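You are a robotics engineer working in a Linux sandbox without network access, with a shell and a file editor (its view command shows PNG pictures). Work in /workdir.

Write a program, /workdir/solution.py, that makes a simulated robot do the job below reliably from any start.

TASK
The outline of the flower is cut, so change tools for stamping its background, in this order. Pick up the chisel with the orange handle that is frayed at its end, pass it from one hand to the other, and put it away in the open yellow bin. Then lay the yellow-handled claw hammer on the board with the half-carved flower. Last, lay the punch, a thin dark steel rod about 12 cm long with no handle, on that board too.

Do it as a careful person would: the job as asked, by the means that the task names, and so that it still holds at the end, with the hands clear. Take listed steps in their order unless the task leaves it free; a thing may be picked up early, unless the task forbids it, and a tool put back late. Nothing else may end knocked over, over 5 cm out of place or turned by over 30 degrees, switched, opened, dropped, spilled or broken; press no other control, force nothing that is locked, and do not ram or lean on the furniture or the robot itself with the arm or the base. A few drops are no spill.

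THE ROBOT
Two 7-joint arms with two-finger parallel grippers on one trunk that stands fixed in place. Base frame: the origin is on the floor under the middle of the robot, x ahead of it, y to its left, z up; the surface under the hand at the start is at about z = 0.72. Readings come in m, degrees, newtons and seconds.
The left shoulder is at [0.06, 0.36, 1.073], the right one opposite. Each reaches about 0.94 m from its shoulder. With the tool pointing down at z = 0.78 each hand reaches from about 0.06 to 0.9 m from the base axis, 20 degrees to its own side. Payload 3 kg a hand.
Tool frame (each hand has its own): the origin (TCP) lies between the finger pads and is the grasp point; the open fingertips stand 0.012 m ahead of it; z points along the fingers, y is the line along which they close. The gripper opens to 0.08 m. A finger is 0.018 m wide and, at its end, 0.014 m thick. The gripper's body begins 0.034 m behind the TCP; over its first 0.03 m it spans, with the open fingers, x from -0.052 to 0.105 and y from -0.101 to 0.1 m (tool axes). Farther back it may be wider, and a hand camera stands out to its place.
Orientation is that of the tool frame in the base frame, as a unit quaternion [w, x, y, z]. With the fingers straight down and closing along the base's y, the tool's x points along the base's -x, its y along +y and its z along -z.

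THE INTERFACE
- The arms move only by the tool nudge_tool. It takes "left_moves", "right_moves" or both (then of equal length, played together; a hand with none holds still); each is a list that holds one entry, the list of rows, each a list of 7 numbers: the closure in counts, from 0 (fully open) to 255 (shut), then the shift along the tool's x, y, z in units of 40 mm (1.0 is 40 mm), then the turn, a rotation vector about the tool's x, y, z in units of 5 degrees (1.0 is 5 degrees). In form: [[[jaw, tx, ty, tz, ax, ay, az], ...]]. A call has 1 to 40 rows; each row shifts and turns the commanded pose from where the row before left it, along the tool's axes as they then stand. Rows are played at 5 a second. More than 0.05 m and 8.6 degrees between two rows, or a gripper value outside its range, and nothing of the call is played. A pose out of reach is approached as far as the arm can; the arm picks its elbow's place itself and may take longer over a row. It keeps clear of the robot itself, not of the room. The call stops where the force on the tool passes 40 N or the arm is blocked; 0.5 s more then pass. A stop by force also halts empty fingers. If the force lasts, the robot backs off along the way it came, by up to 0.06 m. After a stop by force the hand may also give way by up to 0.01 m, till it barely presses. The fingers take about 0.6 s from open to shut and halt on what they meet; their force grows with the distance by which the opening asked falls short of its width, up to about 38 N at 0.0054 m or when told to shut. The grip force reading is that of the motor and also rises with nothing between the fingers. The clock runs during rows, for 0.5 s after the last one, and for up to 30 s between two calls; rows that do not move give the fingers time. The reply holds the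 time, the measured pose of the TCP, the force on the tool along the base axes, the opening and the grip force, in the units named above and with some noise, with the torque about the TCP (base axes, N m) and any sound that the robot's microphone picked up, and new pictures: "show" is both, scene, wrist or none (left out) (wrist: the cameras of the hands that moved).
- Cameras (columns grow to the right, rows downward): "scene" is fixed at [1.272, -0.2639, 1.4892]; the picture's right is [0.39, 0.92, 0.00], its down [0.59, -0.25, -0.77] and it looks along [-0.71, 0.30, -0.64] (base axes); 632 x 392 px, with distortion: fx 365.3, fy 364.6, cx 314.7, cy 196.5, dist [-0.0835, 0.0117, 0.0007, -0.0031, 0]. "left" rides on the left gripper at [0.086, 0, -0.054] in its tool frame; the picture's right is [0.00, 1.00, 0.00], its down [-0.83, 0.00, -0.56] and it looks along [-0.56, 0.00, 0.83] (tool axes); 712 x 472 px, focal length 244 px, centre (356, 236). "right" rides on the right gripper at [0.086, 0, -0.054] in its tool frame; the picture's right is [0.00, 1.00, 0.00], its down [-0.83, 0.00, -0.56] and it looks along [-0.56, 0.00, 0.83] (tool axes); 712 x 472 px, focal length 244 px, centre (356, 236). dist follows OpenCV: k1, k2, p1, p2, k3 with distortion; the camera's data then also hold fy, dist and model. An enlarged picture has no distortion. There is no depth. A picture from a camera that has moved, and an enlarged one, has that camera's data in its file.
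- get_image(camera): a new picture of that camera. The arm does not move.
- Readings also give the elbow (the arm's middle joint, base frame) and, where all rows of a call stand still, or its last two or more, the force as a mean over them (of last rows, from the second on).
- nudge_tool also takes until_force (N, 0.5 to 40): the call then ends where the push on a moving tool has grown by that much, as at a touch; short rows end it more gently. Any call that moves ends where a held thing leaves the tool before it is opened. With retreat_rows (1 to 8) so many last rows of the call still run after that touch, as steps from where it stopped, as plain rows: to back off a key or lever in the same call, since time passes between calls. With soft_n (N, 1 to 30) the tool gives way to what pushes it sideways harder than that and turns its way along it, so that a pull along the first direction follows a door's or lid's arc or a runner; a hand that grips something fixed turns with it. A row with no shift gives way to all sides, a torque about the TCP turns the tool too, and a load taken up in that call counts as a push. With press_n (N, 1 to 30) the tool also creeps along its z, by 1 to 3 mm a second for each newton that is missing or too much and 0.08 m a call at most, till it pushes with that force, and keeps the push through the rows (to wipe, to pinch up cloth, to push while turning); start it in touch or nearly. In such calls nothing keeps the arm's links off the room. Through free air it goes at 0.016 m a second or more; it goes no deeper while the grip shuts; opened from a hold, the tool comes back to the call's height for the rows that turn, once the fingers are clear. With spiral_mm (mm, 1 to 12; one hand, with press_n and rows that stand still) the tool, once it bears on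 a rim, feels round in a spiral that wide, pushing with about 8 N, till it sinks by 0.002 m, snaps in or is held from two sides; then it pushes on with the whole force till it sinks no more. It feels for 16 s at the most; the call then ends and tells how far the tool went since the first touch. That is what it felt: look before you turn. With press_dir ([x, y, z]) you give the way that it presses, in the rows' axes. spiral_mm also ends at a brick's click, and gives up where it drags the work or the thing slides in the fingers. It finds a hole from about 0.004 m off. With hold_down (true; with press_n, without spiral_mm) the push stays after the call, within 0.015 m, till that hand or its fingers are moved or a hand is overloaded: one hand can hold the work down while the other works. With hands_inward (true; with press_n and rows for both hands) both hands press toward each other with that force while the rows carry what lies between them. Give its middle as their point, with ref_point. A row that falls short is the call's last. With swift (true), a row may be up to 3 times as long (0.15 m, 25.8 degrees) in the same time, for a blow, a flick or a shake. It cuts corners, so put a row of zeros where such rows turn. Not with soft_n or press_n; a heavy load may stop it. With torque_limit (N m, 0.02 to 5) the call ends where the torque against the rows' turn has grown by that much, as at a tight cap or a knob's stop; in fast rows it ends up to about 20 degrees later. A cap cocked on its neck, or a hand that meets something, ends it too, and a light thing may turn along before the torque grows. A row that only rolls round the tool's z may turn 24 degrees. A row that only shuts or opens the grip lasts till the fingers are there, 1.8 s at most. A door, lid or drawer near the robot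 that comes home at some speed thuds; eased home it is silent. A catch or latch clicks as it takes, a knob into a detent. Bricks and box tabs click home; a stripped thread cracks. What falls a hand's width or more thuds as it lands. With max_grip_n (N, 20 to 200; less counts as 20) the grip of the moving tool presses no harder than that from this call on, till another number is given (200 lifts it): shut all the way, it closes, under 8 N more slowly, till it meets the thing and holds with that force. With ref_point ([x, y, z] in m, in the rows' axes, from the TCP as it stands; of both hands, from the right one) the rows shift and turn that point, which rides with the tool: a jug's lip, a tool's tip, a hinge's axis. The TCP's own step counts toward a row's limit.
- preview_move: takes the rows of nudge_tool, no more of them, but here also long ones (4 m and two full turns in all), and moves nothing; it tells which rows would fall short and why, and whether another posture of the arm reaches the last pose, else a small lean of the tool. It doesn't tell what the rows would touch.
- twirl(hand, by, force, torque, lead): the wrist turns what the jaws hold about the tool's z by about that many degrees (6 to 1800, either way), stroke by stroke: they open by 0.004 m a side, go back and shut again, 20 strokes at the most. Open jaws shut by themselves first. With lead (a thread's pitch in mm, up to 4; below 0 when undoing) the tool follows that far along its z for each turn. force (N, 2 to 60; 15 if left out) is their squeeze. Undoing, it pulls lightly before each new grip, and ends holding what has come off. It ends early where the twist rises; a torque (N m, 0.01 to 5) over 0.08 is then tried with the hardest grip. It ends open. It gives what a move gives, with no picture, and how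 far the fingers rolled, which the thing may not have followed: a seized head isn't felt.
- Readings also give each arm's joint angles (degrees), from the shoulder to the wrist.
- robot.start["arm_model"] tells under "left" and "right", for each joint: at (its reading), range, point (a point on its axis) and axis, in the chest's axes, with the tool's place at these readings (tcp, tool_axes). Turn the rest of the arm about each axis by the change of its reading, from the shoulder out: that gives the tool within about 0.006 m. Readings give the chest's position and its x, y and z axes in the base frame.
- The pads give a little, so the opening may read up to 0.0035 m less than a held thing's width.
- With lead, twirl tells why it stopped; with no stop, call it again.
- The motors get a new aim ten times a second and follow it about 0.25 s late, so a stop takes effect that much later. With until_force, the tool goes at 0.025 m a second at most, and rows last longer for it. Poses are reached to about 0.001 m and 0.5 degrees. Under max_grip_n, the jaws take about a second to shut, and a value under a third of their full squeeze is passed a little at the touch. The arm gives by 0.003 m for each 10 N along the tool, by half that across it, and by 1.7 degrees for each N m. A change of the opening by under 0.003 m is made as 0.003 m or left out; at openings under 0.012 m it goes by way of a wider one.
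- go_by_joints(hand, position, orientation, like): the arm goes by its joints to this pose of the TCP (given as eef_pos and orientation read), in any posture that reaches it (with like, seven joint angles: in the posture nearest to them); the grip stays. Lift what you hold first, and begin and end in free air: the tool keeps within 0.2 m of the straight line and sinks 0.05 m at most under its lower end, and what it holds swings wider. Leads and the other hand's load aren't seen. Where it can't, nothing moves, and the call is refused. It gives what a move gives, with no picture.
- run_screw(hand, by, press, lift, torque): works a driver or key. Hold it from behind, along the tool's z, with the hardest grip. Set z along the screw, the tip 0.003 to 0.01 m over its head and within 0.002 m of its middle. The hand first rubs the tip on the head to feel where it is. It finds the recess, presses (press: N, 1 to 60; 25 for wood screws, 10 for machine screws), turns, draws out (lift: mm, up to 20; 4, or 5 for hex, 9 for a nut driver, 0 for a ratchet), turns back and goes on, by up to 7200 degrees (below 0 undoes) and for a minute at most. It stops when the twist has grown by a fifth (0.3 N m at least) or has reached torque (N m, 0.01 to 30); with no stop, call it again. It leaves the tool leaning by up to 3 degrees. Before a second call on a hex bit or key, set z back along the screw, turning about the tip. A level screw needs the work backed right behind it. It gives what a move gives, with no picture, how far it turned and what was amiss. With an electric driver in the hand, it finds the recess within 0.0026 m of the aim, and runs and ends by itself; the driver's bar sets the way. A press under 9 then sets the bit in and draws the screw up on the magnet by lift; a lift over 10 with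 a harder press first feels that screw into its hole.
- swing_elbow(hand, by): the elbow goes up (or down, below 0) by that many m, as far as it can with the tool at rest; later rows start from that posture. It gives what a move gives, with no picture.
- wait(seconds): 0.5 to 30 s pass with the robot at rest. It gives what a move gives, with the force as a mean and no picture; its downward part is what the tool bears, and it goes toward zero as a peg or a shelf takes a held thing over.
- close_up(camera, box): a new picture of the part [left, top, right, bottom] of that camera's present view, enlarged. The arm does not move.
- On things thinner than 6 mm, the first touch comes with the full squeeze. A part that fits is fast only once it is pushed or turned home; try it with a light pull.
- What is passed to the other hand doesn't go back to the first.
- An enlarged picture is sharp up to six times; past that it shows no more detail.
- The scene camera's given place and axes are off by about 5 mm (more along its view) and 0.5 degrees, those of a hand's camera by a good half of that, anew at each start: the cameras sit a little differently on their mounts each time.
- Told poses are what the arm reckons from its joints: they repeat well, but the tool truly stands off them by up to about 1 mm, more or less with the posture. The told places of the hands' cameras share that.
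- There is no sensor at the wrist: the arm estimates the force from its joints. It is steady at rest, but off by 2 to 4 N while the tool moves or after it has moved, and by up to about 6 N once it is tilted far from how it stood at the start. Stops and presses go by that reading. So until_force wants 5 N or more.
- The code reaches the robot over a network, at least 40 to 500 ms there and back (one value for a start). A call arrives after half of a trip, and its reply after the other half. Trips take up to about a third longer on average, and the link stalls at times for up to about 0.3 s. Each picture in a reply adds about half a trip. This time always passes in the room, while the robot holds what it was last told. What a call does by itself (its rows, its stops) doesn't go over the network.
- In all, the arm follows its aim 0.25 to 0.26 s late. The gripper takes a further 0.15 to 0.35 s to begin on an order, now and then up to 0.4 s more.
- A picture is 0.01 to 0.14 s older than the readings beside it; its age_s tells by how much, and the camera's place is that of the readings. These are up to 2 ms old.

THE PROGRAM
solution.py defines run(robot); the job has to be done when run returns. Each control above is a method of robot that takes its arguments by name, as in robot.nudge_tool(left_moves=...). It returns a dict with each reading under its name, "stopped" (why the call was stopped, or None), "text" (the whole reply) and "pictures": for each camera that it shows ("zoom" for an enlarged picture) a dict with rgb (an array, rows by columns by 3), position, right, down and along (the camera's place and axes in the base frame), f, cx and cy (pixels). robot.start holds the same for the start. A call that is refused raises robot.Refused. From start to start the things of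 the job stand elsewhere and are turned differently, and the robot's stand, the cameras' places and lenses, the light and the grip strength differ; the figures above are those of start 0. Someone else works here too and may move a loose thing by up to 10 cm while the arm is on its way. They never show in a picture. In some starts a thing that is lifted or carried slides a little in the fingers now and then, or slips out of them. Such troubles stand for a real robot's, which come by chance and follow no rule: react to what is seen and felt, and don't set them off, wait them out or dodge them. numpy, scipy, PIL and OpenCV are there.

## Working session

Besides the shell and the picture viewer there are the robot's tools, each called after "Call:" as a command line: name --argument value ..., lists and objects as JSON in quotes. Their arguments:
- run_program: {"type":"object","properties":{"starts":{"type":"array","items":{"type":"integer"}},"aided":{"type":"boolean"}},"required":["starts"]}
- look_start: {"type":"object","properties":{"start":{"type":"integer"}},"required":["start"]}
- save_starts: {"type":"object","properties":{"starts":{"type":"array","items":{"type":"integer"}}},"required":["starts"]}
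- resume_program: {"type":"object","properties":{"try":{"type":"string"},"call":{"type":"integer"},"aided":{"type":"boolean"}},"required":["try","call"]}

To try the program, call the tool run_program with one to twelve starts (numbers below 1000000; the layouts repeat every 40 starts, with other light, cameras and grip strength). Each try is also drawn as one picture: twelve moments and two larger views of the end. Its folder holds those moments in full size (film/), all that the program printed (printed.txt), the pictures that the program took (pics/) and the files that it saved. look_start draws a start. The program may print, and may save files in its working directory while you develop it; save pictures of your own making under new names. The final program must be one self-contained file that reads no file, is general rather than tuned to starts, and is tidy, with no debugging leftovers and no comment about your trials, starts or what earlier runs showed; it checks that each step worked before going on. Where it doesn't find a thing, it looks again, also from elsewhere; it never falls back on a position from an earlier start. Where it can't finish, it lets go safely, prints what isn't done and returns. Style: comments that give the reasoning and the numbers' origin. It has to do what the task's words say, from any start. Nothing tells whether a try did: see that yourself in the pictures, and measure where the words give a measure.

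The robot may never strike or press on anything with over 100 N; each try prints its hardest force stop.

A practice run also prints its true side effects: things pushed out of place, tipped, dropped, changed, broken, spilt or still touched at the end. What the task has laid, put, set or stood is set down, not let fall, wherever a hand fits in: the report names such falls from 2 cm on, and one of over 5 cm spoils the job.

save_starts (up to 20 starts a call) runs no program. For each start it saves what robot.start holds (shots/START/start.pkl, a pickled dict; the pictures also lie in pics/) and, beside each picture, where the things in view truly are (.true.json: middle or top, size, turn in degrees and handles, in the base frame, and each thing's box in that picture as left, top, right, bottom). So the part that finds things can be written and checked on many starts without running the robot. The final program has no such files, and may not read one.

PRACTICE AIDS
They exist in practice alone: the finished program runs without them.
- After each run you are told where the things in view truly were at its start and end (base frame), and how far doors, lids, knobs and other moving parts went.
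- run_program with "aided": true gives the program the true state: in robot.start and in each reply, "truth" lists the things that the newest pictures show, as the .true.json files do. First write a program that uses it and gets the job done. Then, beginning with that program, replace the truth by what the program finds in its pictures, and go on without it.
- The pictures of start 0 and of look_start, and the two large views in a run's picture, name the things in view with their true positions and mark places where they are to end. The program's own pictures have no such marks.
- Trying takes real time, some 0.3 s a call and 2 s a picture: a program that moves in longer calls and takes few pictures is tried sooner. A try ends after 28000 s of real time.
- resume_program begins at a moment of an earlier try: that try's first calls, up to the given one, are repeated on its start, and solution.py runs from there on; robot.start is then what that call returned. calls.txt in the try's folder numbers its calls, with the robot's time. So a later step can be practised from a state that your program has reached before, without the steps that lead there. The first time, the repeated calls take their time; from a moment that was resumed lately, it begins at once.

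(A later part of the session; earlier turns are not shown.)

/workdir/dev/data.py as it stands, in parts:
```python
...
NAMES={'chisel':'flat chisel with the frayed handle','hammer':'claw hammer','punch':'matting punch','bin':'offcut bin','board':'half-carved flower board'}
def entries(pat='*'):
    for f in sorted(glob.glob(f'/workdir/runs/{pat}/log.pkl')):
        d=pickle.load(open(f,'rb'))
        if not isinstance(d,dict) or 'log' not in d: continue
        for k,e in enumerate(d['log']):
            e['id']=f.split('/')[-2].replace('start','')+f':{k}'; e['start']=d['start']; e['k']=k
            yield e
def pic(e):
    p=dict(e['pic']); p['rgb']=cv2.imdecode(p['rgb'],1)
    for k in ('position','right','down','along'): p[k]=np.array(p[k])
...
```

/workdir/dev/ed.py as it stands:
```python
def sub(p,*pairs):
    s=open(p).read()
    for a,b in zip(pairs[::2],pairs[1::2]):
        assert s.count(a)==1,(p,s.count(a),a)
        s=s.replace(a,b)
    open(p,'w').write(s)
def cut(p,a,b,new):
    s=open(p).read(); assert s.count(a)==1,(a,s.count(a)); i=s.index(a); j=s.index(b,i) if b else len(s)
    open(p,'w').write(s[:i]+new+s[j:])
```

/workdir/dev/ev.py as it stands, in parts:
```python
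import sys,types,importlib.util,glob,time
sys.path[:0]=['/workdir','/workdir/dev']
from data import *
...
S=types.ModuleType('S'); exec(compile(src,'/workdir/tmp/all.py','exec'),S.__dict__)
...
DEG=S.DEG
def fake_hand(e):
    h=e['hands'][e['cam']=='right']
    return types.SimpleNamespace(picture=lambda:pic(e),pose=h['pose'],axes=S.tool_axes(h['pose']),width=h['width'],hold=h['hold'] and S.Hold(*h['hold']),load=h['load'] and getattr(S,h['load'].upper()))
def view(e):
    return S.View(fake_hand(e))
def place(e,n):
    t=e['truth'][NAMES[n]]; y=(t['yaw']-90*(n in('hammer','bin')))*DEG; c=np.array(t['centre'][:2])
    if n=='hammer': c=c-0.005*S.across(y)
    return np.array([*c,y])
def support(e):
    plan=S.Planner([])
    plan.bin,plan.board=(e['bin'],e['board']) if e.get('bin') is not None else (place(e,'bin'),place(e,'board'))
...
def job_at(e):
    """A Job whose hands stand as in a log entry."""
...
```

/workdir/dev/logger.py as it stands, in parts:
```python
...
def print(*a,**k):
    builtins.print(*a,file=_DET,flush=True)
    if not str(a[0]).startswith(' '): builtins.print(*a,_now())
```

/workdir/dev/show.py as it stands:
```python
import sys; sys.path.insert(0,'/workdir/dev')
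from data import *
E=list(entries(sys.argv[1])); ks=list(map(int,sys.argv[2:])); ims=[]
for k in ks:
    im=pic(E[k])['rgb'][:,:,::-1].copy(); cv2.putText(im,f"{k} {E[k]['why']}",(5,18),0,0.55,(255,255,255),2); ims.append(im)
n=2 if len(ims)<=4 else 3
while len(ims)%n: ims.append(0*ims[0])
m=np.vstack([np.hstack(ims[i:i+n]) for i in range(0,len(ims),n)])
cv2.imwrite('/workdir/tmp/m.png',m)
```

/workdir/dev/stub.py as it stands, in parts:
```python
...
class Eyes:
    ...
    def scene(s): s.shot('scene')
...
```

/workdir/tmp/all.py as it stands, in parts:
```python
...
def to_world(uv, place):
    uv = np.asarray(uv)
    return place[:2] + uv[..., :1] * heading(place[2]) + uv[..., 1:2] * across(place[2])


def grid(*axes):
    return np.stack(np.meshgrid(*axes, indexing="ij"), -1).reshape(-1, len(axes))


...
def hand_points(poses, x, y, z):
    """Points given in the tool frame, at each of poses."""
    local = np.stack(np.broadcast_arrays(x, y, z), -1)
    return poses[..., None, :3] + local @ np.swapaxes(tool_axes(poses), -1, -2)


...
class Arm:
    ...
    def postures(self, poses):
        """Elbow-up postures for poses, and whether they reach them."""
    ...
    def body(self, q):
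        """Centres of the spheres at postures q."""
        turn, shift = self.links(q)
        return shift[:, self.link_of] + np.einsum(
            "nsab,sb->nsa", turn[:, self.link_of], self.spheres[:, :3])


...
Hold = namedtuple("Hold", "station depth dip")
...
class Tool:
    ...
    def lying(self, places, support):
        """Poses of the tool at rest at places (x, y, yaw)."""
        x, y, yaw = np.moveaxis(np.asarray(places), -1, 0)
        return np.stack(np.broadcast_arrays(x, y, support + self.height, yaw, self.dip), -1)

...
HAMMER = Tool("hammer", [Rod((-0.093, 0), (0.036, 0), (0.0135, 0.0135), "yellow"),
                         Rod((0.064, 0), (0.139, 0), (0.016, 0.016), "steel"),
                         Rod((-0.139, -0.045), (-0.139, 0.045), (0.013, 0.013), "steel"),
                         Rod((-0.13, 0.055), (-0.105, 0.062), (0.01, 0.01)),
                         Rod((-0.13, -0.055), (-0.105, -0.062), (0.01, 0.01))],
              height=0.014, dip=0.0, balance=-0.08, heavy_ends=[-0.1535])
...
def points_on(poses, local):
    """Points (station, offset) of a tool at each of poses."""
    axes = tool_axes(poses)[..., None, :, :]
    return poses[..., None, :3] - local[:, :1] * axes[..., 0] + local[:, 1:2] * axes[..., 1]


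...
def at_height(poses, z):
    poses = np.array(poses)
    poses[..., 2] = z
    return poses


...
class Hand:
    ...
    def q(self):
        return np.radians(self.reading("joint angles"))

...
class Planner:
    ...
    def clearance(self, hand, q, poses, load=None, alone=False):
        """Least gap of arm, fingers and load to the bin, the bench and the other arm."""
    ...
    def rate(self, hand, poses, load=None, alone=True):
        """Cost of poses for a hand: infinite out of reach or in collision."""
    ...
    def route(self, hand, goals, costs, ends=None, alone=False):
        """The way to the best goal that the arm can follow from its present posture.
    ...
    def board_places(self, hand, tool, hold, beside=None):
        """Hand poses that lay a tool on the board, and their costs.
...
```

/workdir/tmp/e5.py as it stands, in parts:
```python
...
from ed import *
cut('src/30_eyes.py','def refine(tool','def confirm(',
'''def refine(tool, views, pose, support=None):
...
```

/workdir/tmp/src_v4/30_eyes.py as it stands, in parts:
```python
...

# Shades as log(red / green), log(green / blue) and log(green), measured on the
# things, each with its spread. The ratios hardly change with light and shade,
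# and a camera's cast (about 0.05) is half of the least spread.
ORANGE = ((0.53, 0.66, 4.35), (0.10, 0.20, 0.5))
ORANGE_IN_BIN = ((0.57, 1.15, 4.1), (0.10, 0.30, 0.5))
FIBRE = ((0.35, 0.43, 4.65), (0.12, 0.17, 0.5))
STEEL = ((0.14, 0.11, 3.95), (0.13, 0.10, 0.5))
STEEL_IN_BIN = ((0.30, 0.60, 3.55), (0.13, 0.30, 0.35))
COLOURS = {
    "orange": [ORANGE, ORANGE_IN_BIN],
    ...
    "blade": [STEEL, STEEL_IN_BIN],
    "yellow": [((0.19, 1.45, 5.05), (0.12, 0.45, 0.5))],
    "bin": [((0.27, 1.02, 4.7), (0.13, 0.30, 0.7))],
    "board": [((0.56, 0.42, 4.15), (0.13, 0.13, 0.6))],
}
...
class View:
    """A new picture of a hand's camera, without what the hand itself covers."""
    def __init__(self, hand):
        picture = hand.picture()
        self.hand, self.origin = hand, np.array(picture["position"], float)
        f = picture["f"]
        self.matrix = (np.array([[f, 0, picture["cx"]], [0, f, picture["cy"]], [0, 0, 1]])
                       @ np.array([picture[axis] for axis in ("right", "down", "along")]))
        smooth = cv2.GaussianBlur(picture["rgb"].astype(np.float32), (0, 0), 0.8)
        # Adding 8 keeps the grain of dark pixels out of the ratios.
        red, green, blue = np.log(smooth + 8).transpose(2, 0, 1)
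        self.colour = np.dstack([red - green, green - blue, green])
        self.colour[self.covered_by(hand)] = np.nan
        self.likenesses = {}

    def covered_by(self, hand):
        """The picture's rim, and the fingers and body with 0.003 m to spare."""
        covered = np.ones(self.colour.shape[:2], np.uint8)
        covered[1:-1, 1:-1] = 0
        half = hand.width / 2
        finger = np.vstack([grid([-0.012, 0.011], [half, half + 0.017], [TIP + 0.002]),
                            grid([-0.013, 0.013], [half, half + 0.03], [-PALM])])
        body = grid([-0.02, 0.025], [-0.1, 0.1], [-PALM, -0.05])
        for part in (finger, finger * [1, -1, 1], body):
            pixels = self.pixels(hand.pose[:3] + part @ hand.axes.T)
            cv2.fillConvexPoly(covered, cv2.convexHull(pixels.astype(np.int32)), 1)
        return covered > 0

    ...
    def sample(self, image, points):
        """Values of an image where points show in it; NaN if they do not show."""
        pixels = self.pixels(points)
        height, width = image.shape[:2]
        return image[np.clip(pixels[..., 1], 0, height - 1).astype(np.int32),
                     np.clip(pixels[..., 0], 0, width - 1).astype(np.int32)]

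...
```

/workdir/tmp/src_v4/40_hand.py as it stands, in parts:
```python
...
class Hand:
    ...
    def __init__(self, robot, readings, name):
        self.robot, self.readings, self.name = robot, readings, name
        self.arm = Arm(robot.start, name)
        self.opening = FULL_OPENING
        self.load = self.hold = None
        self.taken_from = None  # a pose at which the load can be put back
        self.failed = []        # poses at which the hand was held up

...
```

View /workdir/tmp/m.png

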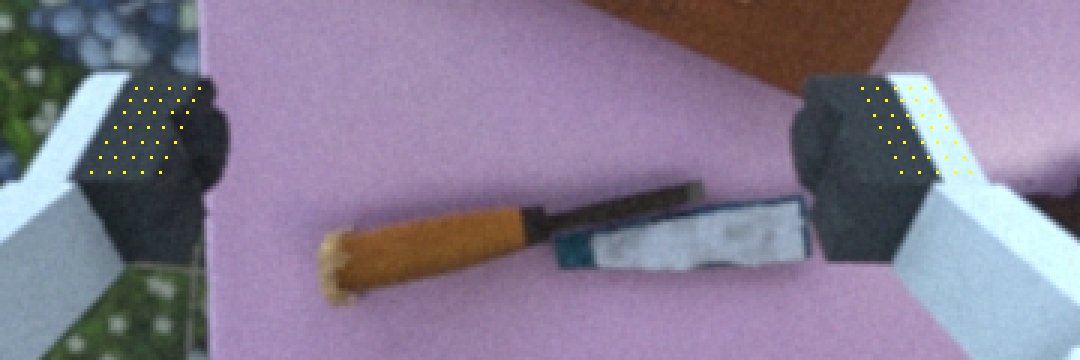

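```bash
cd /workdir && cat > tmp/e1.py <<'EOF'
import sys; sys.path.insert(0,'/workdir/dev')
from ed import *
sub('src/30_eyes.py',
'''# Shades as log(red / green), log(green / blue) and log(green), measured on the
# things, each with its spread. The ratios hardly change with light and shade,
# and a camera's cast (about 0.05) is half of the least spread.
''','''# Shades as log(red / green), log(green / blue) and log(green), measured on the
# things, each with its spread. The ratios hardly change with light and shade.
''',
'''ORANGE = ((0.53, 0.66, 4.35), (0.10, 0.20, 0.5))
ORANGE_IN_BIN = ((0.57, 1.15, 4.1), (0.10, 0.30, 0.5))
FIBRE = ((0.35, 0.43, 4.65), (0.12, 0.17, 0.5))
STEEL = ((0.14, 0.11, 3.95), (0.13, 0.10, 0.5))
STEEL_IN_BIN = ((0.30, 0.60, 3.55), (0.13, 0.30, 0.35))
''','''ORANGE = ((0.51, 0.67, 4.35), (0.10, 0.20, 0.5))
ORANGE_IN_BIN = ((0.55, 1.16, 4.1), (0.10, 0.30, 0.5))
FIBRE = ((0.33, 0.44, 4.65), (0.12, 0.17, 0.5))
STEEL = ((0.12, 0.12, 3.95), (0.13, 0.10, 0.5))
STEEL_IN_BIN = ((0.28, 0.61, 3.55), (0.13, 0.30, 0.35))
''',
'''((0.19, 1.45, 5.05),''','''((0.17, 1.46, 5.05),''',
'''((0.27, 1.02, 4.7),''','''((0.25, 1.03, 4.7),''',
'''((0.56, 0.42, 4.15),''','''((0.54, 0.43, 4.15),''',
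'''        # Adding 8 keeps the grain of dark pixels out of the ratios.
        red, green, blue = np.log(smooth + 8).transpose(2, 0, 1)
''','''        if hand.cast is None:
            hand.cast = self.colour_of_pads(hand, smooth)
        # Adding 8 keeps the grain of dark pixels out of the ratios.
        red, green, blue = np.log(smooth / hand.cast + 8).transpose(2, 0, 1)
''',
'''    def covered_by(self, hand):''','''    def colour_of_pads(self, hand, image):
        """The camera's colour cast: the pads are a neutral grey.

        It is taken from a hand's first picture, from high up, where the bench does not tint them.
        """
        side, y, z = grid([-1, 1], np.linspace(0.002, 0.006, 5), np.linspace(-0.004, 0.008, 7)).T
        pads = self.sample(image, hand_points(hand.pose, 0.009, side * (hand.width / 2 + y), z)) + 1
        return np.median(pads / pads[:, 1:2], 0)

    def covered_by(self, hand):''')
sub('src/40_hand.py','''        self.load = self.hold = None
''','''        self.load = self.hold = None
        self.cast = None        # the camera's gains of red, green and blue
''')
sub('dev/ev.py','''def view(e):
    return S.View(fake_hand(e))''','''CAST={}
def view(e):
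    h=fake_hand(e); key=(e['id'].split(':')[0],e['cam'])
    if key not in CAST:
        first=e if e['k']==0 else next(x for x in e['all'] if x['cam']==e['cam'])
        g=fake_hand(first); S.View(g); CAST[key]=g.cast
    h.cast=CAST[key]
    return S.View(h)''','''return types.SimpleNamespace(picture''','''return types.SimpleNamespace(cast=None,picture''')
sub('dev/data.py',"e['k']=k\n","e['k']=k\n        for e in d['log']:\n            e['all']=d['log']\n")
EOF
python3 tmp/e1.py; cat dev/data.py; cat > tmp/wb3.py <<'EOF'
import sys; sys.path.insert(0,'/workdir/dev')
from ev import *
def med(v,pts):
    c=v.sample(v.colour,pts); c=c[np.isfinite(c[:,0])]
    return np.median(c,0) if len(c)>0.6*len(pts) else np.full(3,np.nan)
R=[]
for pat in ('019*','021*','024*','026*'):
    for e in entries(pat):
        if e['k']>3: continue
        v=view(e)
        b=place(e,'board'); uv=S.grid([-0.16,-0.14,-0.12,0.12,0.14,0.16],np.linspace(-0.07,0.07,8))
        board=med(v,np.column_stack([S.to_world(uv,b),np.full(len(uv),0.738)]))
        t=[t for n,t in e['truth'].items() if 'blank' in n]
        blank=med(v,np.array(t[0]['centre'])+S.grid(np.linspace(-0.04,0.04,5),np.linspace(-0.04,0.04,5),[0.01])) if t else np.full(3,np.nan)
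        def on(tool,name,a,b_):
            if NAMES[name] not in e['truth']: return np.full(3,np.nan)
            pl=place(e,name); pose=tool.lying(pl,0.72)
            return med(v,S.points_on(pose,S.grid(np.linspace(a,b_,12),[-0.003,0,0.003] if name!='punch' else [0])))
        R.append([np.log([v.hand.cast[0],1/v.hand.cast[2],1]),board,blank,on(S.CHISEL,'chisel',-0.075,-0.015),on(S.HAMMER,'hammer',-0.08,-0.02),on(S.HAMMER,'hammer',0.075,0.13)])
R=np.array(R)
for i,n in enumerate('cast board blank orange yellow grip'.split()):
    print(n,*np.nanpercentile(R[:,i],[0,5,50,95,100],axis=0))
EOF
python3 tmp/wb3.py
```

```text
import pickle,glob,cv2,numpy as np
NAMES={'chisel':'flat chisel with the frayed handle','hammer':'claw hammer','punch':'matting punch','bin':'offcut bin','board':'half-carved flower board'}
def entries(pat='*'):
    for f in sorted(glob.glob(f'/workdir/runs/{pat}/log.pkl')):
        d=pickle.load(open(f,'rb'))
        if not isinstance(d,dict) or 'log' not in d: continue
        for k,e in enumerate(d['log']):
            e['id']=f.split('/')[-2].replace('start','')+f':{k}'; e['start']=d['start']; e['k']=k
        for e in d['log']:
            e['all']=d['log']
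            yield e
def pic(e):
    p=dict(e['pic']); p['rgb']=cv2.imdecode(p['rgb'],1)
    for k in ('position','right','down','along'): p[k]=np.array(p[k])
    return p
cast [-0.15 -0.12  0.  ] [-0.03 -0.05  0.  ] [ 0.03 -0.02  0.  ] [0.08 0.02 0.  ] [0.13 0.05 0.  ]
board [0.5  0.27 3.86] [0.52 0.36 3.94] [0.57 0.44 4.12] [0.58 0.47 4.32] [0.6  0.48 4.5 ]
blank [0.43 0.5  4.4 ] [0.43 0.5  4.41] [0.43 0.51 4.54] [0.45 0.53 4.65] [0.45 0.53 4.66]
orange [0.46 0.49 4.09] [0.49 0.62 4.19] [0.5 0.7 4.4] [0.52 0.75 4.58] [0.53 0.77 4.71]
yellow [0.15 0.88 4.84] [0.16 1.03 4.87] [0.17 1.38 5.07] [0.2  1.6  5.24] [0.21 1.7  5.32]
grip [0.05 0.02 3.75] [0.07 0.04 3.83] [0.09 0.09 3.99] [0.11 0.11 4.2 ] [0.12 0.12 4.34]
```

```bash
cd /workdir && sed -n 1,75p runs/026_start80/detail.txt | cut -c1-230; ls runs/026_start80; cat runs/026_start80/printed.txt
```

```text
  find_box bin [0.51  0.322 0.013] err [0.2 1.7 0.7] t=9 pic 3
  find_box board [ 0.452 -0.182  1.574] err [-1.4  2.8 -1.8] t=9 pic 3
  tool_fits chisel [ 0.676 -0.279  0.734] dip 3 s0.80 f0.92 | [ 0.693 -0.368  0.734] dip 3 s0.35 f0.88 err [-4.5  0.4  0.4] true z 0.734 t=44 pic 5
  hover right [ 0.683 -0.318  0.739] yaw 100 pitch 15 cost 1.9 st -0.04 depth 0.0030 open 0.051 t=59 pic 5
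  confirm chisel OK s0.72 shown 1.00 d [ 6.1 -6.3] -0.6 err [ 1.7 -5.9 -0.2] t=59 pic 6
  confirm chisel OK s0.77 shown 0.84 d [2.4 0.7] 0.4 err [ 4.1 -5.1  0.1] t=61 pic 7
  feel right False dz -0.0001 z 0.7388 F [ 1.  -1.1  1.6] {'creep': 0.005} t=66 pic 7
  shut right 0.0291 t=68 pic 7
Once more: the chisel slipped out of the fingers.
   MOVED flat chisel with the frayed handle [0.676, -0.275, 0.734] 100.0 -> [0.688, -0.275, 0.734] 102.0 20
  tool_fits chisel [ 0.694 -0.276  0.734] dip 3 s0.80 f0.93 | [ 0.665 -0.27   0.823] dip -74 s0.33 f0.41 err [-2.2 -5.9 -0. ] true z 0.734 t=75 pic 9
  hover right [ 0.702 -0.314  0.739] yaw 102 pitch 15 cost 1.8 st -0.04 depth 0.0030 open 0.051 t=88 pic 9
  confirm chisel OK s0.73 shown 1.00 d [ 3.6 -0.3] -0.5 err [ 1.3 -6.2 -0.5] t=88 pic 10
  confirm chisel OK s0.78 shown 0.88 d [-0.4 -0.1] 0.5 err [ 0.9 -6.3 -0. ] t=90 pic 11
  feel right False dz 0.0001 z 0.7390 F [0.3 0.4 0.7] {'creep': 0.005} t=95 pic 11
  shut right 0.0291 t=97 pic 11
   inhand right chisel off [0.001 0.001 0.003] tilt 31 exp 3 w 0.0288 t=99
  station_by_butt -0.040 -> -0.039 t=99 pic 12
   inhand right chisel off [0.001 0.001 0.004] tilt 85 exp 90 w 0.0288 t=114
  station_by_butt -0.039 -> -0.042 t=114 pic 13
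  feel left False dz 0.0002 z 1.0031 F [ 0.2 -1.5  0.7] {} t=117 pic 13
  shut left 0.0087 t=119 pic 13
Once more: the chisel slipped out of the fingers.
   MOVED flat chisel with the frayed handle [0.598, -0.056, 0.917] 95.0 -> [0.579, 0.214, 0.826] -15.0 90
  tool_fits chisel [0.685 0.742 0.734] dip 3 s0.26 fnan | [0.51  0.572 0.81 ] dip -56 s0.22 f-0.02 err [-34.2 537.9  54. ] true z 0.826 t=136 pic 15
  tool_fits chisel [ 0.402 -0.299  0.752] dip 3 s0.22 f0.38 | [0.878 0.146 0.734] dip 3 s0.21 fnan err [ -38.3 -541.6  -75.2] true z 0.826 t=158 pic 17
  tool_fits chisel [0.581 0.211 0.821] dip -70 s0.33 f0.60 | [0.585 0.213 0.821] dip -69 s0.25 f-0.06 err [ 2.5 -1.9 76.7] true z 0.826 t=170 pic 19
  tool_fits chisel [0.525 0.72  0.734] dip 3 s0.22 fnan | [0.402 0.004 0.752] dip 3 s0.18 fnan err [-182.8  475.    95.6] true z 0.826 t=179 pic 21
  tool_fits chisel [0.577 0.22  0.824] dip -77 s0.40 f0.84 | [0.592 0.5   0.734] dip 3 s0.23 fnan err [ -3.2   4.9 119.2] true z 0.826 t=188 pic 23
  tool_fits chisel [0.577 0.21  0.827] dip -93 s0.50 f0.69 | [0.586 0.221 0.825] dip -79 s0.41 f0.20 err [-1.2 -4.5 40.9] true z 0.826 t=197 pic 25
  hover left [0.579 0.211 0.908] yaw -154 pitch 15 cost 4.6 st 0.078 depth 0.0030 open 0.022 t=207 pic 25
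  confirm chisel NO s0.41 shown 1.00 d [16.8  0.6] -1.1 err [11.1  7.  39.7] t=207 pic 26
Once more: the chisel is no longer where it was.
  tool_fits chisel [0.448 0.545 0.791] dip -40 s0.23 f0.04 | [0.395 0.684 0.734] dip 3 s0.22 f0.14 err [-212.6  285.6   39.3] true z 0.826 t=213 pic 28
  tool_fits chisel [0.588 0.208 0.823] dip -74 s0.23 f0.62 | [0.444 0.485 0.811] dip -58 s0.21 f-0.05 err [ 10.2  -3.  -28.3] true z 0.826 t=225 pic 30
  tool_fits chisel [0.577 0.21  0.827] dip -93 s0.47 f0.63 | [0.601 0.218 0.822] dip -71 s0.35 f-0.00 err [-1.  -4.1 73.2] true z 0.826 t=236 pic 32
  hover left [0.579 0.213 0.908] yaw -122 pitch 15 cost 4.7 st 0.078 depth 0.0030 open 0.022 t=246 pic 32
  confirm chisel OK s0.48 shown 1.00 d [13.2 -3.4] -3.9 err [ 6.1  7.6 69.2] t=246 pic 33
  confirm chisel OK s0.46 shown 1.00 d [-0.7 -0.4] -1.1 err [ 6.3  6.8 68.1] t=248 pic 34
  feel left False dz 0.0002 z 0.9079 F [ 0.9 -0.1  0.4] {'creep': 0.005} t=253 pic 34
  shut left 0.0028 t=254 pic 34
   inhand left chisel off [-0.013  0.001 -0.003] tilt 90 exp 87 w 0.0028 t=256
  dip_by_handle -108 -> 10 t=256 pic 35
Once more: the chisel slipped out of the fingers.
   MOVED flat chisel with the frayed handle [0.58, 0.209, 0.866] 42.0 -> [0.465, 0.346, 0.795] 150.0 145
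  tool_fits chisel [0.471 0.341 0.791] dip -37 s0.51 f0.79 | [0.538 0.305 0.738] dip 3 s0.23 f0.42 err [-8.   1.2  1.4] true z 0.795 t=268 pic 37
  tool_fits hammer [0.8   0.085 0.734] dip 0 s0.72 f0.91 | [0.743 0.073 0.734] dip 0 s0.38 f0.88 err [ 1.1 -1.7 -0.4] true z 0.734 t=278 pic 39
  hover left [0.721 0.069 0.737] yaw -168 pitch 0 cost 0.9 st -0.08 depth 0.0030 open 0.051 t=288 pic 39
  confirm hammer OK s0.65 shown 0.63 d [0.1 0.7] 1.0 err [ 1.3 -1.   0.6] t=288 pic 40
  confirm hammer OK s0.78 shown 0.49 d [-2.3 -1.1] -1.5 err [-1.  -2.1 -0.8] t=290 pic 41
  feel left False dz -0.0002 z 0.7368 F [ 1.2 -0.4  1.1] {'creep': 0.005} t=295 pic 41
  shut left 0.0279 t=297 pic 41
   inhand left hammer off [-0.008 -0.004 -0.028] tilt 26 exp 0 w 0.0279 t=304
  find_box board None  t=304 pic 42
  feel left True dz 0.0372 z 0.7572 F [-0.1  0.8 -3.2] {'force': 12, 'creep': 0.049} t=312 pic 42
   MOVED claw hammer [0.448, -0.192, 0.871] 180.0 -> [0.448, -0.184, 0.752] -180.0 1
  find_box board [ 0.455 -0.182  1.595] err [-2.6  6.2 -0.6] t=323 pic 43
  confirm hammer OK s0.74 shown 1.00 d [-0.4 -6.1] -0.4 err [ 1.2 -4.9 -0.1] t=323 pic 43
  look_at_board hammer margin 0.016 t=323 pic 43
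  tool_fits punch [0.843 0.27  0.725] dip 0 s0.75 f0.72 | [0.698 0.229 0.725] dip 0 s0.36 f0.13 err [ 2.1 -2.7 -0.2] true z 0.725 t=335 pic 45
  hover left [0.842 0.269 0.735] yaw -126 pitch 10 cost 0.7 st 0.0 depth 0.0104 open 0.034 t=343 pic 45
  confirm punch OK s0.76 shown 1.00 d [-0.9  0.2] -0.2 err [ 1.2 -2.5 -0.3] t=343 pic 46
  confirm punch OK s0.73 shown 1.00 d [-0.6  0.1] 0.4 err [ 0.5 -2.4  0.1] t=345 pic 47
  feel left False dz -0.0001 z 0.7351 F [ 0.5 -1.9  0.3] {'creep': 0.005} t=350 pic 47
  shut left 0.0099 t=351 pic 47
Once more: the punch slipped out of the fingers.
   MOVED matting punch [0.84, 0.27, 0.725] 54.0 -> [0.844, 0.267, 0.725] 61.0 0
  tool_fits punch [0.848 0.267 0.725] dip 0 s0.74 f0.67 | [0.664 0.45  0.725] dip 0 s0.39 f0.00 err [ 1.8 -3.1 -0.8] true z 0.725 t=359 pic 49
  hover left [0.847 0.266 0.735] yaw -120 pitch 10 cost 0.7 st 0.0 depth 0.0104 open 0.034 t=368 pic 49
  confirm punch OK s0.70 shown 1.00 d [ 0.8 -0.1] -0.2 err [ 2.6 -3.1 -1. ] t=368 pic 50
  confirm punch OK s0.65 shown 1.00 d [-2.1 -0.2] 0.4 err [ 0.5 -3.3 -0.5] t=369 pic 51
  feel left False dz -0.0007 z 0.7345 F [-0.2 -0.1  1. ] {'creep': 0.005} t=374 pic 51
  shut left 0.0099 t=376 pic 51
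Once more: the punch slipped out of the fingers.
   MOVED matting punch [0.844, 0.267, 0.725] 61.0 -> [0.821, 0.224, 0.725] 61.0 0
calls.txt
detail.txt
film
film.png
log.pkl
pics
printed.txt
solution.py
Once more: the chisel slipped out of the fingers. t=69
Once more: the chisel slipped out of the fingers. t=127
Once more: the chisel is no longer where it was. t=207
Once more: the chisel slipped out of the fingers. t=261
Once more: the punch slipped out of the fingers. t=353
Once more: the punch slipped out of the fingers. t=380
Once more: the punch slipped out of the fingers. t=410
Once more: the punch slipped out of the fingers. t=439
The job is done. t=498
real 1578 cpu 171 t=498 t=498
```

```bash
cd /workdir && sed -n 18,100p runs/026_start88/detail.txt | cut -c1-230
```

```text
  feel right False dz -0.0000 z 0.7389 F [ 0.4 -1.5  1.2] {'creep': 0.005} t=124 pic 13
  shut right 0.0289 t=126 pic 13
   inhand right chisel off [0.002 0.002 0.001] tilt 13 exp 3 w 0.0289 t=127
  station_by_butt -0.040 -> -0.032 t=127 pic 14
   inhand right chisel off [-0.004  0.002 -0.001] tilt 90 exp 90 w 0.0289 t=139
  station_by_butt -0.032 -> -0.034 t=139 pic 15
  feel left False dz -0.0012 z 1.0013 F [-0.8 -0.5 -0.5] {} t=143 pic 15
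  shut left 0.0054 t=146 pic 15
   inhand left chisel off [ 0.001  0.001 -0.003] tilt 91 exp 90 w 0.0035 t=159
  find_box bin [0.58  0.149 5.46 ] err [ 7.   0.5 -0.1] t=159 pic 16
  feel left True dz 0.0184 z 0.9079 F [-0.4 -0.5 -0.1] {'creep': 0.04} t=172 pic 16
  feel left False dz 0.0003 z 0.8791 F [-0.8  0.3  0. ] {'force': 14} t=179 pic 16
  feel left False dz 0.0002 z 0.8142 F [ 0.4 -0.6  0.7] {'force': 12, 'creep': 0.006} t=185 pic 16
   MOVED flat chisel with the frayed handle [0.514, 0.195, 0.979] -171.0 -> [0.571, 0.135, 0.736] -27.0 175
  tool_fits chisel [0.57  0.136 0.738] dip 3 s0.65 f0.75 | [0.489 0.173 0.738] dip 3 s0.28 f0.49 err [-1.6  0.1 -0. ] true z 0.736 t=195 pic 18
  find_box bin [0.575 0.151 5.463] err [ 2.4 -1.6  0. ] t=195 pic 18
  tool_fits hammer [ 0.903 -0.016  0.734] dip 0 s0.71 f0.81 | [ 0.903 -0.014  0.734] dip 0 s0.70 f0.88 err [ 4.  -2.6 -0.1] true z 0.734 t=213 pic 20
  hover right [ 0.823 -0.032  0.737] yaw 192 pitch 16 cost 1.3 st -0.08 depth 0.0030 open 0.051 t=222 pic 20
  confirm hammer OK s0.63 shown 0.66 d [-3.  1.] -1.0 err [ 1.  -1.6 -1.1] t=222 pic 21
  confirm hammer OK s0.68 shown 0.51 d [-2.5 -0.4] 0.8 err [-1.5 -2.  -0.4] t=225 pic 22
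  feel right False dz -0.0001 z 0.7368 F [-0.2 -0.9  0.1] {'creep': 0.005} t=230 pic 22
  shut right 0.0278 t=231 pic 22
   inhand right hammer off [-0.001 -0.006  0.   ] tilt 1 exp 0 w 0.0278 t=238
  find_box board [ 0.527 -0.395  1.621] err [-5.2  2.3 -1.1] t=238 pic 23
  feel right True dz 0.0354 z 0.7553 F [-0.4 -1.5 -5.7] {'force': 12, 'creep': 0.049} t=247 pic 23
   MOVED claw hammer [0.53, -0.395, 0.843] 2.0 -> [0.53, -0.394, 0.752] 2.0 1
  find_box board [ 0.528 -0.399  1.626] err [-9.1  1.6 -0.8] t=254 pic 24
  confirm hammer OK s0.66 shown 1.00 d [ 2.2 -1.3] 0.1 err [ 3.  -2.8 -0.1] t=254 pic 24
  look_at_board hammer margin 0.013 t=254 pic 24
  tool_fits punch [0.823 0.245 0.725] dip 0 s0.77 f0.68 | [0.897 0.378 0.725] dip 0 s0.35 fnan err [ 0.8 -1.8 -0.2] true z 0.725 t=261 pic 26
  hover left [0.802 0.257 0.735] yaw -30 pitch -10 cost 2.5 st -0.022 depth 0.0104 open 0.034 t=272 pic 26
  confirm punch OK s0.78 shown 1.00 d [-0.4  1.2] 0.8 err [ 0.4 -0.6  0.5] t=272 pic 27
  confirm punch OK s0.75 shown 1.00 d [-0.7  0. ] -0.1 err [-0.4 -0.6  0.4] t=274 pic 28
  feel left False dz -0.0000 z 0.7352 F [-0.5 -0.9  0.5] {'creep': 0.005} t=279 pic 28
  shut left 0.0097 t=281 pic 28
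Once more: no clear way for the left hand.
Once more: no clear way for the left hand.
  feel left True dz 0.0351 z 0.7353 F [-0.9 -0.5  0. ] {'force': 8, 'creep': 0.049} t=298 pic 28
  tool_fits punch [0.822 0.245 0.725] dip 0 s0.73 f0.65 | [0.772 0.351 0.725] dip 0 s0.49 f0.00 err [-0.1 -1.  -1.1] true z 0.725 t=307 pic 30
  hover left [0.821 0.246 0.735] yaw -15 pitch -10 cost 3.9 st 0.0 depth 0.0104 open 0.040 t=316 pic 30
  confirm punch OK s0.78 shown 1.00 d [-0.2  0.4] 0.2 err [-0.3 -0.5 -0.9] t=316 pic 31
  confirm punch OK s0.77 shown 1.00 d [-0.2  0.2] 0.5 err [-0.5 -0.4 -0.4] t=318 pic 32
  feel left False dz -0.0003 z 0.7349 F [-0.3 -0.5  0.6] {'creep': 0.005} t=323 pic 32
  shut left 0.0097 t=325 pic 32
   inhand left punch off [-0.001 -0.001 -0.001] tilt 0 exp 0 w 0.0097 t=334
  find_box board [ 0.527 -0.399  1.608] err [-9.   2.4 -1.9] t=334 pic 33
  feel left True dz 0.0347 z 0.7529 F [0.1 0.9 0. ] {'force': 8, 'creep': 0.049} t=343 pic 33
   MOVED matting punch [0.476, -0.343, 0.829] -97.0 -> [0.477, -0.342, 0.743] -97.0 0
  find_box board [ 0.529 -0.399  1.625] err [-8.3  1.7 -0.9] t=354 pic 34
  confirm hammer OK s0.68 shown 1.00 d [0.9 1.1] -0.2 err [ 2.9 -2.7 -0.3] t=354 pic 34
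  confirm punch OK s0.88 shown 1.00 d [ 0.7 -3.7] -0.1 err [ 1.6 -3.1 -0.1] t=354 pic 34
  look_at_board hammer margin 0.013 punch margin 0.022 t=354 pic 34
The job is done.
real 1268 cpu 97 t=357
```

```bash
cd /workdir && python3 dev/show.py 026_start80 15 19 25 26 34 35 37 42 43; cat runs/026_start80/calls.txt | sed -n 75,175p | cut -c1-150 | grep -v get_image | tail -42
```

```text
120 298.5 s nudge_tool
121 303.7 s nudge_tool
123 308.6 s nudge_tool
124 311.9 s nudge_tool
125 313.2 s nudge_tool
126 314.8 s nudge_tool
127 320.0 s nudge_tool
128 323.3 s nudge_tool
130 327.1 s nudge_tool
131 330.9 s nudge_tool
132 332.5 s nudge_tool
134 334.6 s nudge_tool
136 341.3 s nudge_tool
137 343.3 s nudge_tool
139 345.1 s nudge_tool
141 347.9 s nudge_tool
142 349.6 s nudge_tool
143 351.4 s nudge_tool
144 353.1 s nudge_tool
145 354.7 s nudge_tool
146 356.6 s nudge_tool
148 358.7 s nudge_tool
150 366.0 s nudge_tool
151 367.6 s nudge_tool
153 369.4 s nudge_tool
155 372.3 s nudge_tool
156 374.1 s nudge_tool
157 376.0 s nudge_tool
158 377.8 s nudge_tool
159 380.5 s nudge_tool
160 382.2 s nudge_tool
161 384.2 s nudge_tool
163 386.3 s nudge_tool
165 395.3 s nudge_tool
166 397.2 s nudge_tool
168 399.0 s nudge_tool
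170 401.8 s nudge_tool
171 403.6 s nudge_tool
172 405.4 s nudge_tool
173 407.1 s nudge_tool
174 410.4 s nudge_tool
175 412.4 s nudge_tool
```

View /workdir/tmp/m.png

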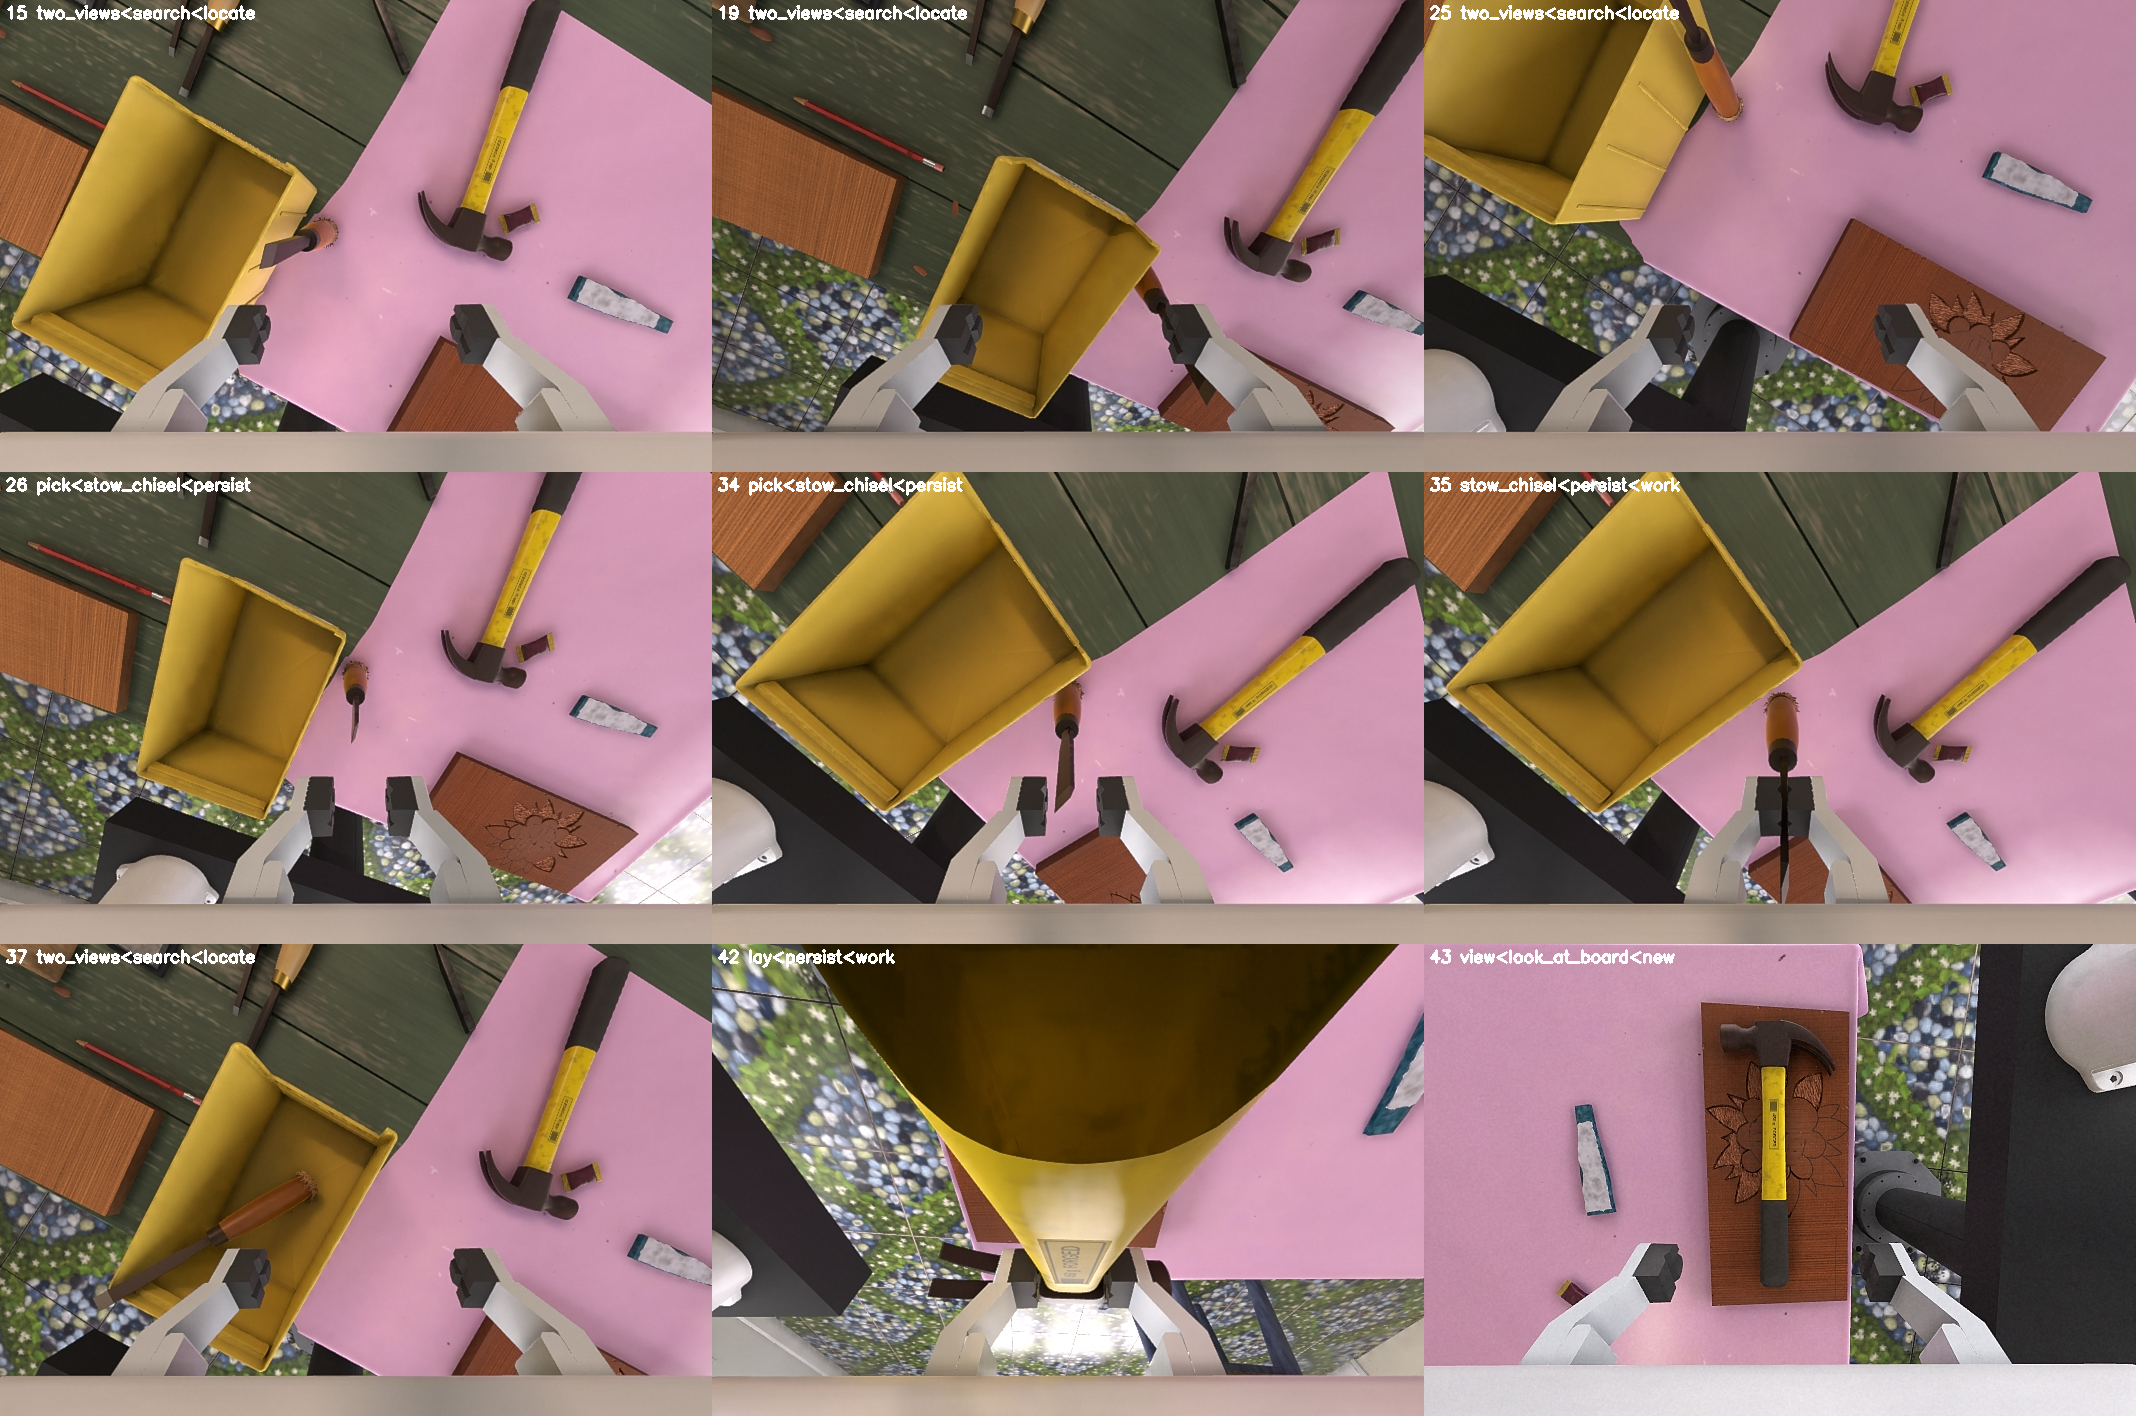

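```bash
cd /workdir && cat > tmp/d88.py <<'EOF'
import sys; sys.path.insert(0,'/workdir/dev')
from ev import *
E=list(entries('026_start88')); e=E[28]
job=job_at(e); h=job.hands[0]; plan=job.plan
print(h.pose, plan.board, plan.bin, job.hands[1].pose)
h.load=S.PUNCH; h.hold=S.Hold(-0.022,0.0104,10*DEG)
ham=S.HAMMER.lying(place(e,'hammer'),S.BOARD_TOP)
poses,costs=plan.board_places(h,S.PUNCH,h.hold,ham)
o=np.argsort(costs)[:np.isfinite(costs).sum()]
print(len(o),h.carry_height)
up=S.at_height(poses,h.carry_height+0.01)
ru=plan.rate(h,up,(S.PUNCH,h.hold)); ro=plan.rate(h,up,(S.PUNCH,h.hold),alone=False)
for i in o[:60:3]: print(poses[i,:3],poses[i,3:]/DEG,round(costs[i],2),ru[i],ro[i])
try: print(plan.route(h,up,costs,poses))
except Exception as x: print(x)
try: print(plan.route(h,up,costs,poses,True))
except Exception as x: print(x)
EOF
python3 tmp/d88.py
```

```text
[ 0.8   0.26  0.78 -0.52 -0.18] [ 0.53 -0.4   1.63] [0.58 0.15 5.46] [ 0.53 -0.35  0.95  1.57  0.52]
11 0.8513999999999999
[ 0.47 -0.35  0.75] [-86.82 -10.  ] 1.68 0.0 inf
[ 0.46 -0.35  0.75] [-86.82 -10.  ] 2.24 0.0 inf
[ 0.47 -0.35  0.75] [-96.82 -10.  ] 3.12 0.018013707188182307 inf
[ 0.47 -0.35  0.75] [-96.82 -10.  ] 3.72 0.0 inf
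no clear way for the left hand
(np.int64(489), array([[ 0.8 ,  0.26,  1.  , -0.52, -0.18],
       [ 0.47, -0.35,  1.  , -1.52, -0.17],
       [ 0.47, -0.35,  0.86, -1.52, -0.17]]))
```

```bash
cd /workdir && cat >> tmp/d88.py <<'EOF'
r=job.hands[1]
for p in ([0.45,-0.5,1.05],[0.45,-0.6,1.05],[0.35,-0.6,1.05],[0.4,-0.62,1.1],[0.45,-0.55,1.2],[0.4,-0.65,1.1]):
  for yaw in (0,45,90,135):
    pose=np.array([[*p,yaw*DEG,0]]); q,ok=r.arm.postures(pose)
    r.readings['right_joint angles']=np.degrees(q[0])
    ql,_=h.arm.postures(up[o[:1]]); ql2,_=h.arm.postures(poses[o[:1]])
    b=r.arm.body(q)[0]
    plan.bin=None
    print(p,yaw,ok,plan.rate(r,pose),plan.clearance(h,ql,up[o[:1]]),'ymin',(b[:,1]-r.arm.spheres[:,3]).min().round(2))
EOF
python3 tmp/d88.py | tail -24; python3 - <<'EOF'
import cv2,numpy as np,glob
ims=[cv2.imread(sorted(glob.glob(f'/workdir/shots/{k}/pics/*scene.png'))[0]) for k in range(0,40,2)]
ims=[cv2.resize(i,(506,314)) for i in ims]
cv2.imwrite('/workdir/tmp/m.png',np.vstack([np.hstack(ims[i:i+4]) for i in range(0,20,4)]))
EOF
```

```text
[0.45, -0.5, 1.05] 0 [ True] [0.] [0.05] ymin -0.6
[0.45, -0.5, 1.05] 45 [ True] [0.] [0.07] ymin -0.59
[0.45, -0.5, 1.05] 90 [ True] [0.] [0.07] ymin -0.62
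[0.45, -0.5, 1.05] 135 [ True] [0.] [0.07] ymin -0.59
[0.45, -0.6, 1.05] 0 [ True] [0.] [0.12] ymin -0.7
[0.45, -0.6, 1.05] 45 [ True] [0.] [0.12] ymin -0.69
[0.45, -0.6, 1.05] 90 [ True] [0.] [0.12] ymin -0.72
[0.45, -0.6, 1.05] 135 [ True] [0.] [0.12] ymin -0.69
[0.35, -0.6, 1.05] 0 [ True] [0.] [0.15] ymin -0.7
[0.35, -0.6, 1.05] 45 [ True] [0.] [0.15] ymin -0.69
[0.35, -0.6, 1.05] 90 [ True] [0.] [0.15] ymin -0.72
[0.35, -0.6, 1.05] 135 [ True] [0.] [0.15] ymin -0.69
[0.4, -0.62, 1.1] 0 [ True] [0.] [0.16] ymin -0.72
[0.4, -0.62, 1.1] 45 [ True] [0.] [0.16] ymin -0.71
[0.4, -0.62, 1.1] 90 [ True] [0.] [0.16] ymin -0.74
[0.4, -0.62, 1.1] 135 [ True] [0.] [0.16] ymin -0.71
[0.45, -0.55, 1.2] 0 [ True] [0.] [0.16] ymin -0.65
[0.45, -0.55, 1.2] 45 [ True] [0.] [0.16] ymin -0.64
[0.45, -0.55, 1.2] 90 [ True] [0.] [0.16] ymin -0.67
[0.45, -0.55, 1.2] 135 [ True] [0.] [0.16] ymin -0.64
[0.4, -0.65, 1.1] 0 [ True] [0.] [0.16] ymin -0.75
[0.4, -0.65, 1.1] 45 [ True] [0.] [0.16] ymin -0.74
[0.4, -0.65, 1.1] 90 [ True] [0.] [0.16] ymin -0.77
[0.4, -0.65, 1.1] 135 [ True] [0.] [0.16] ymin -0.74
```

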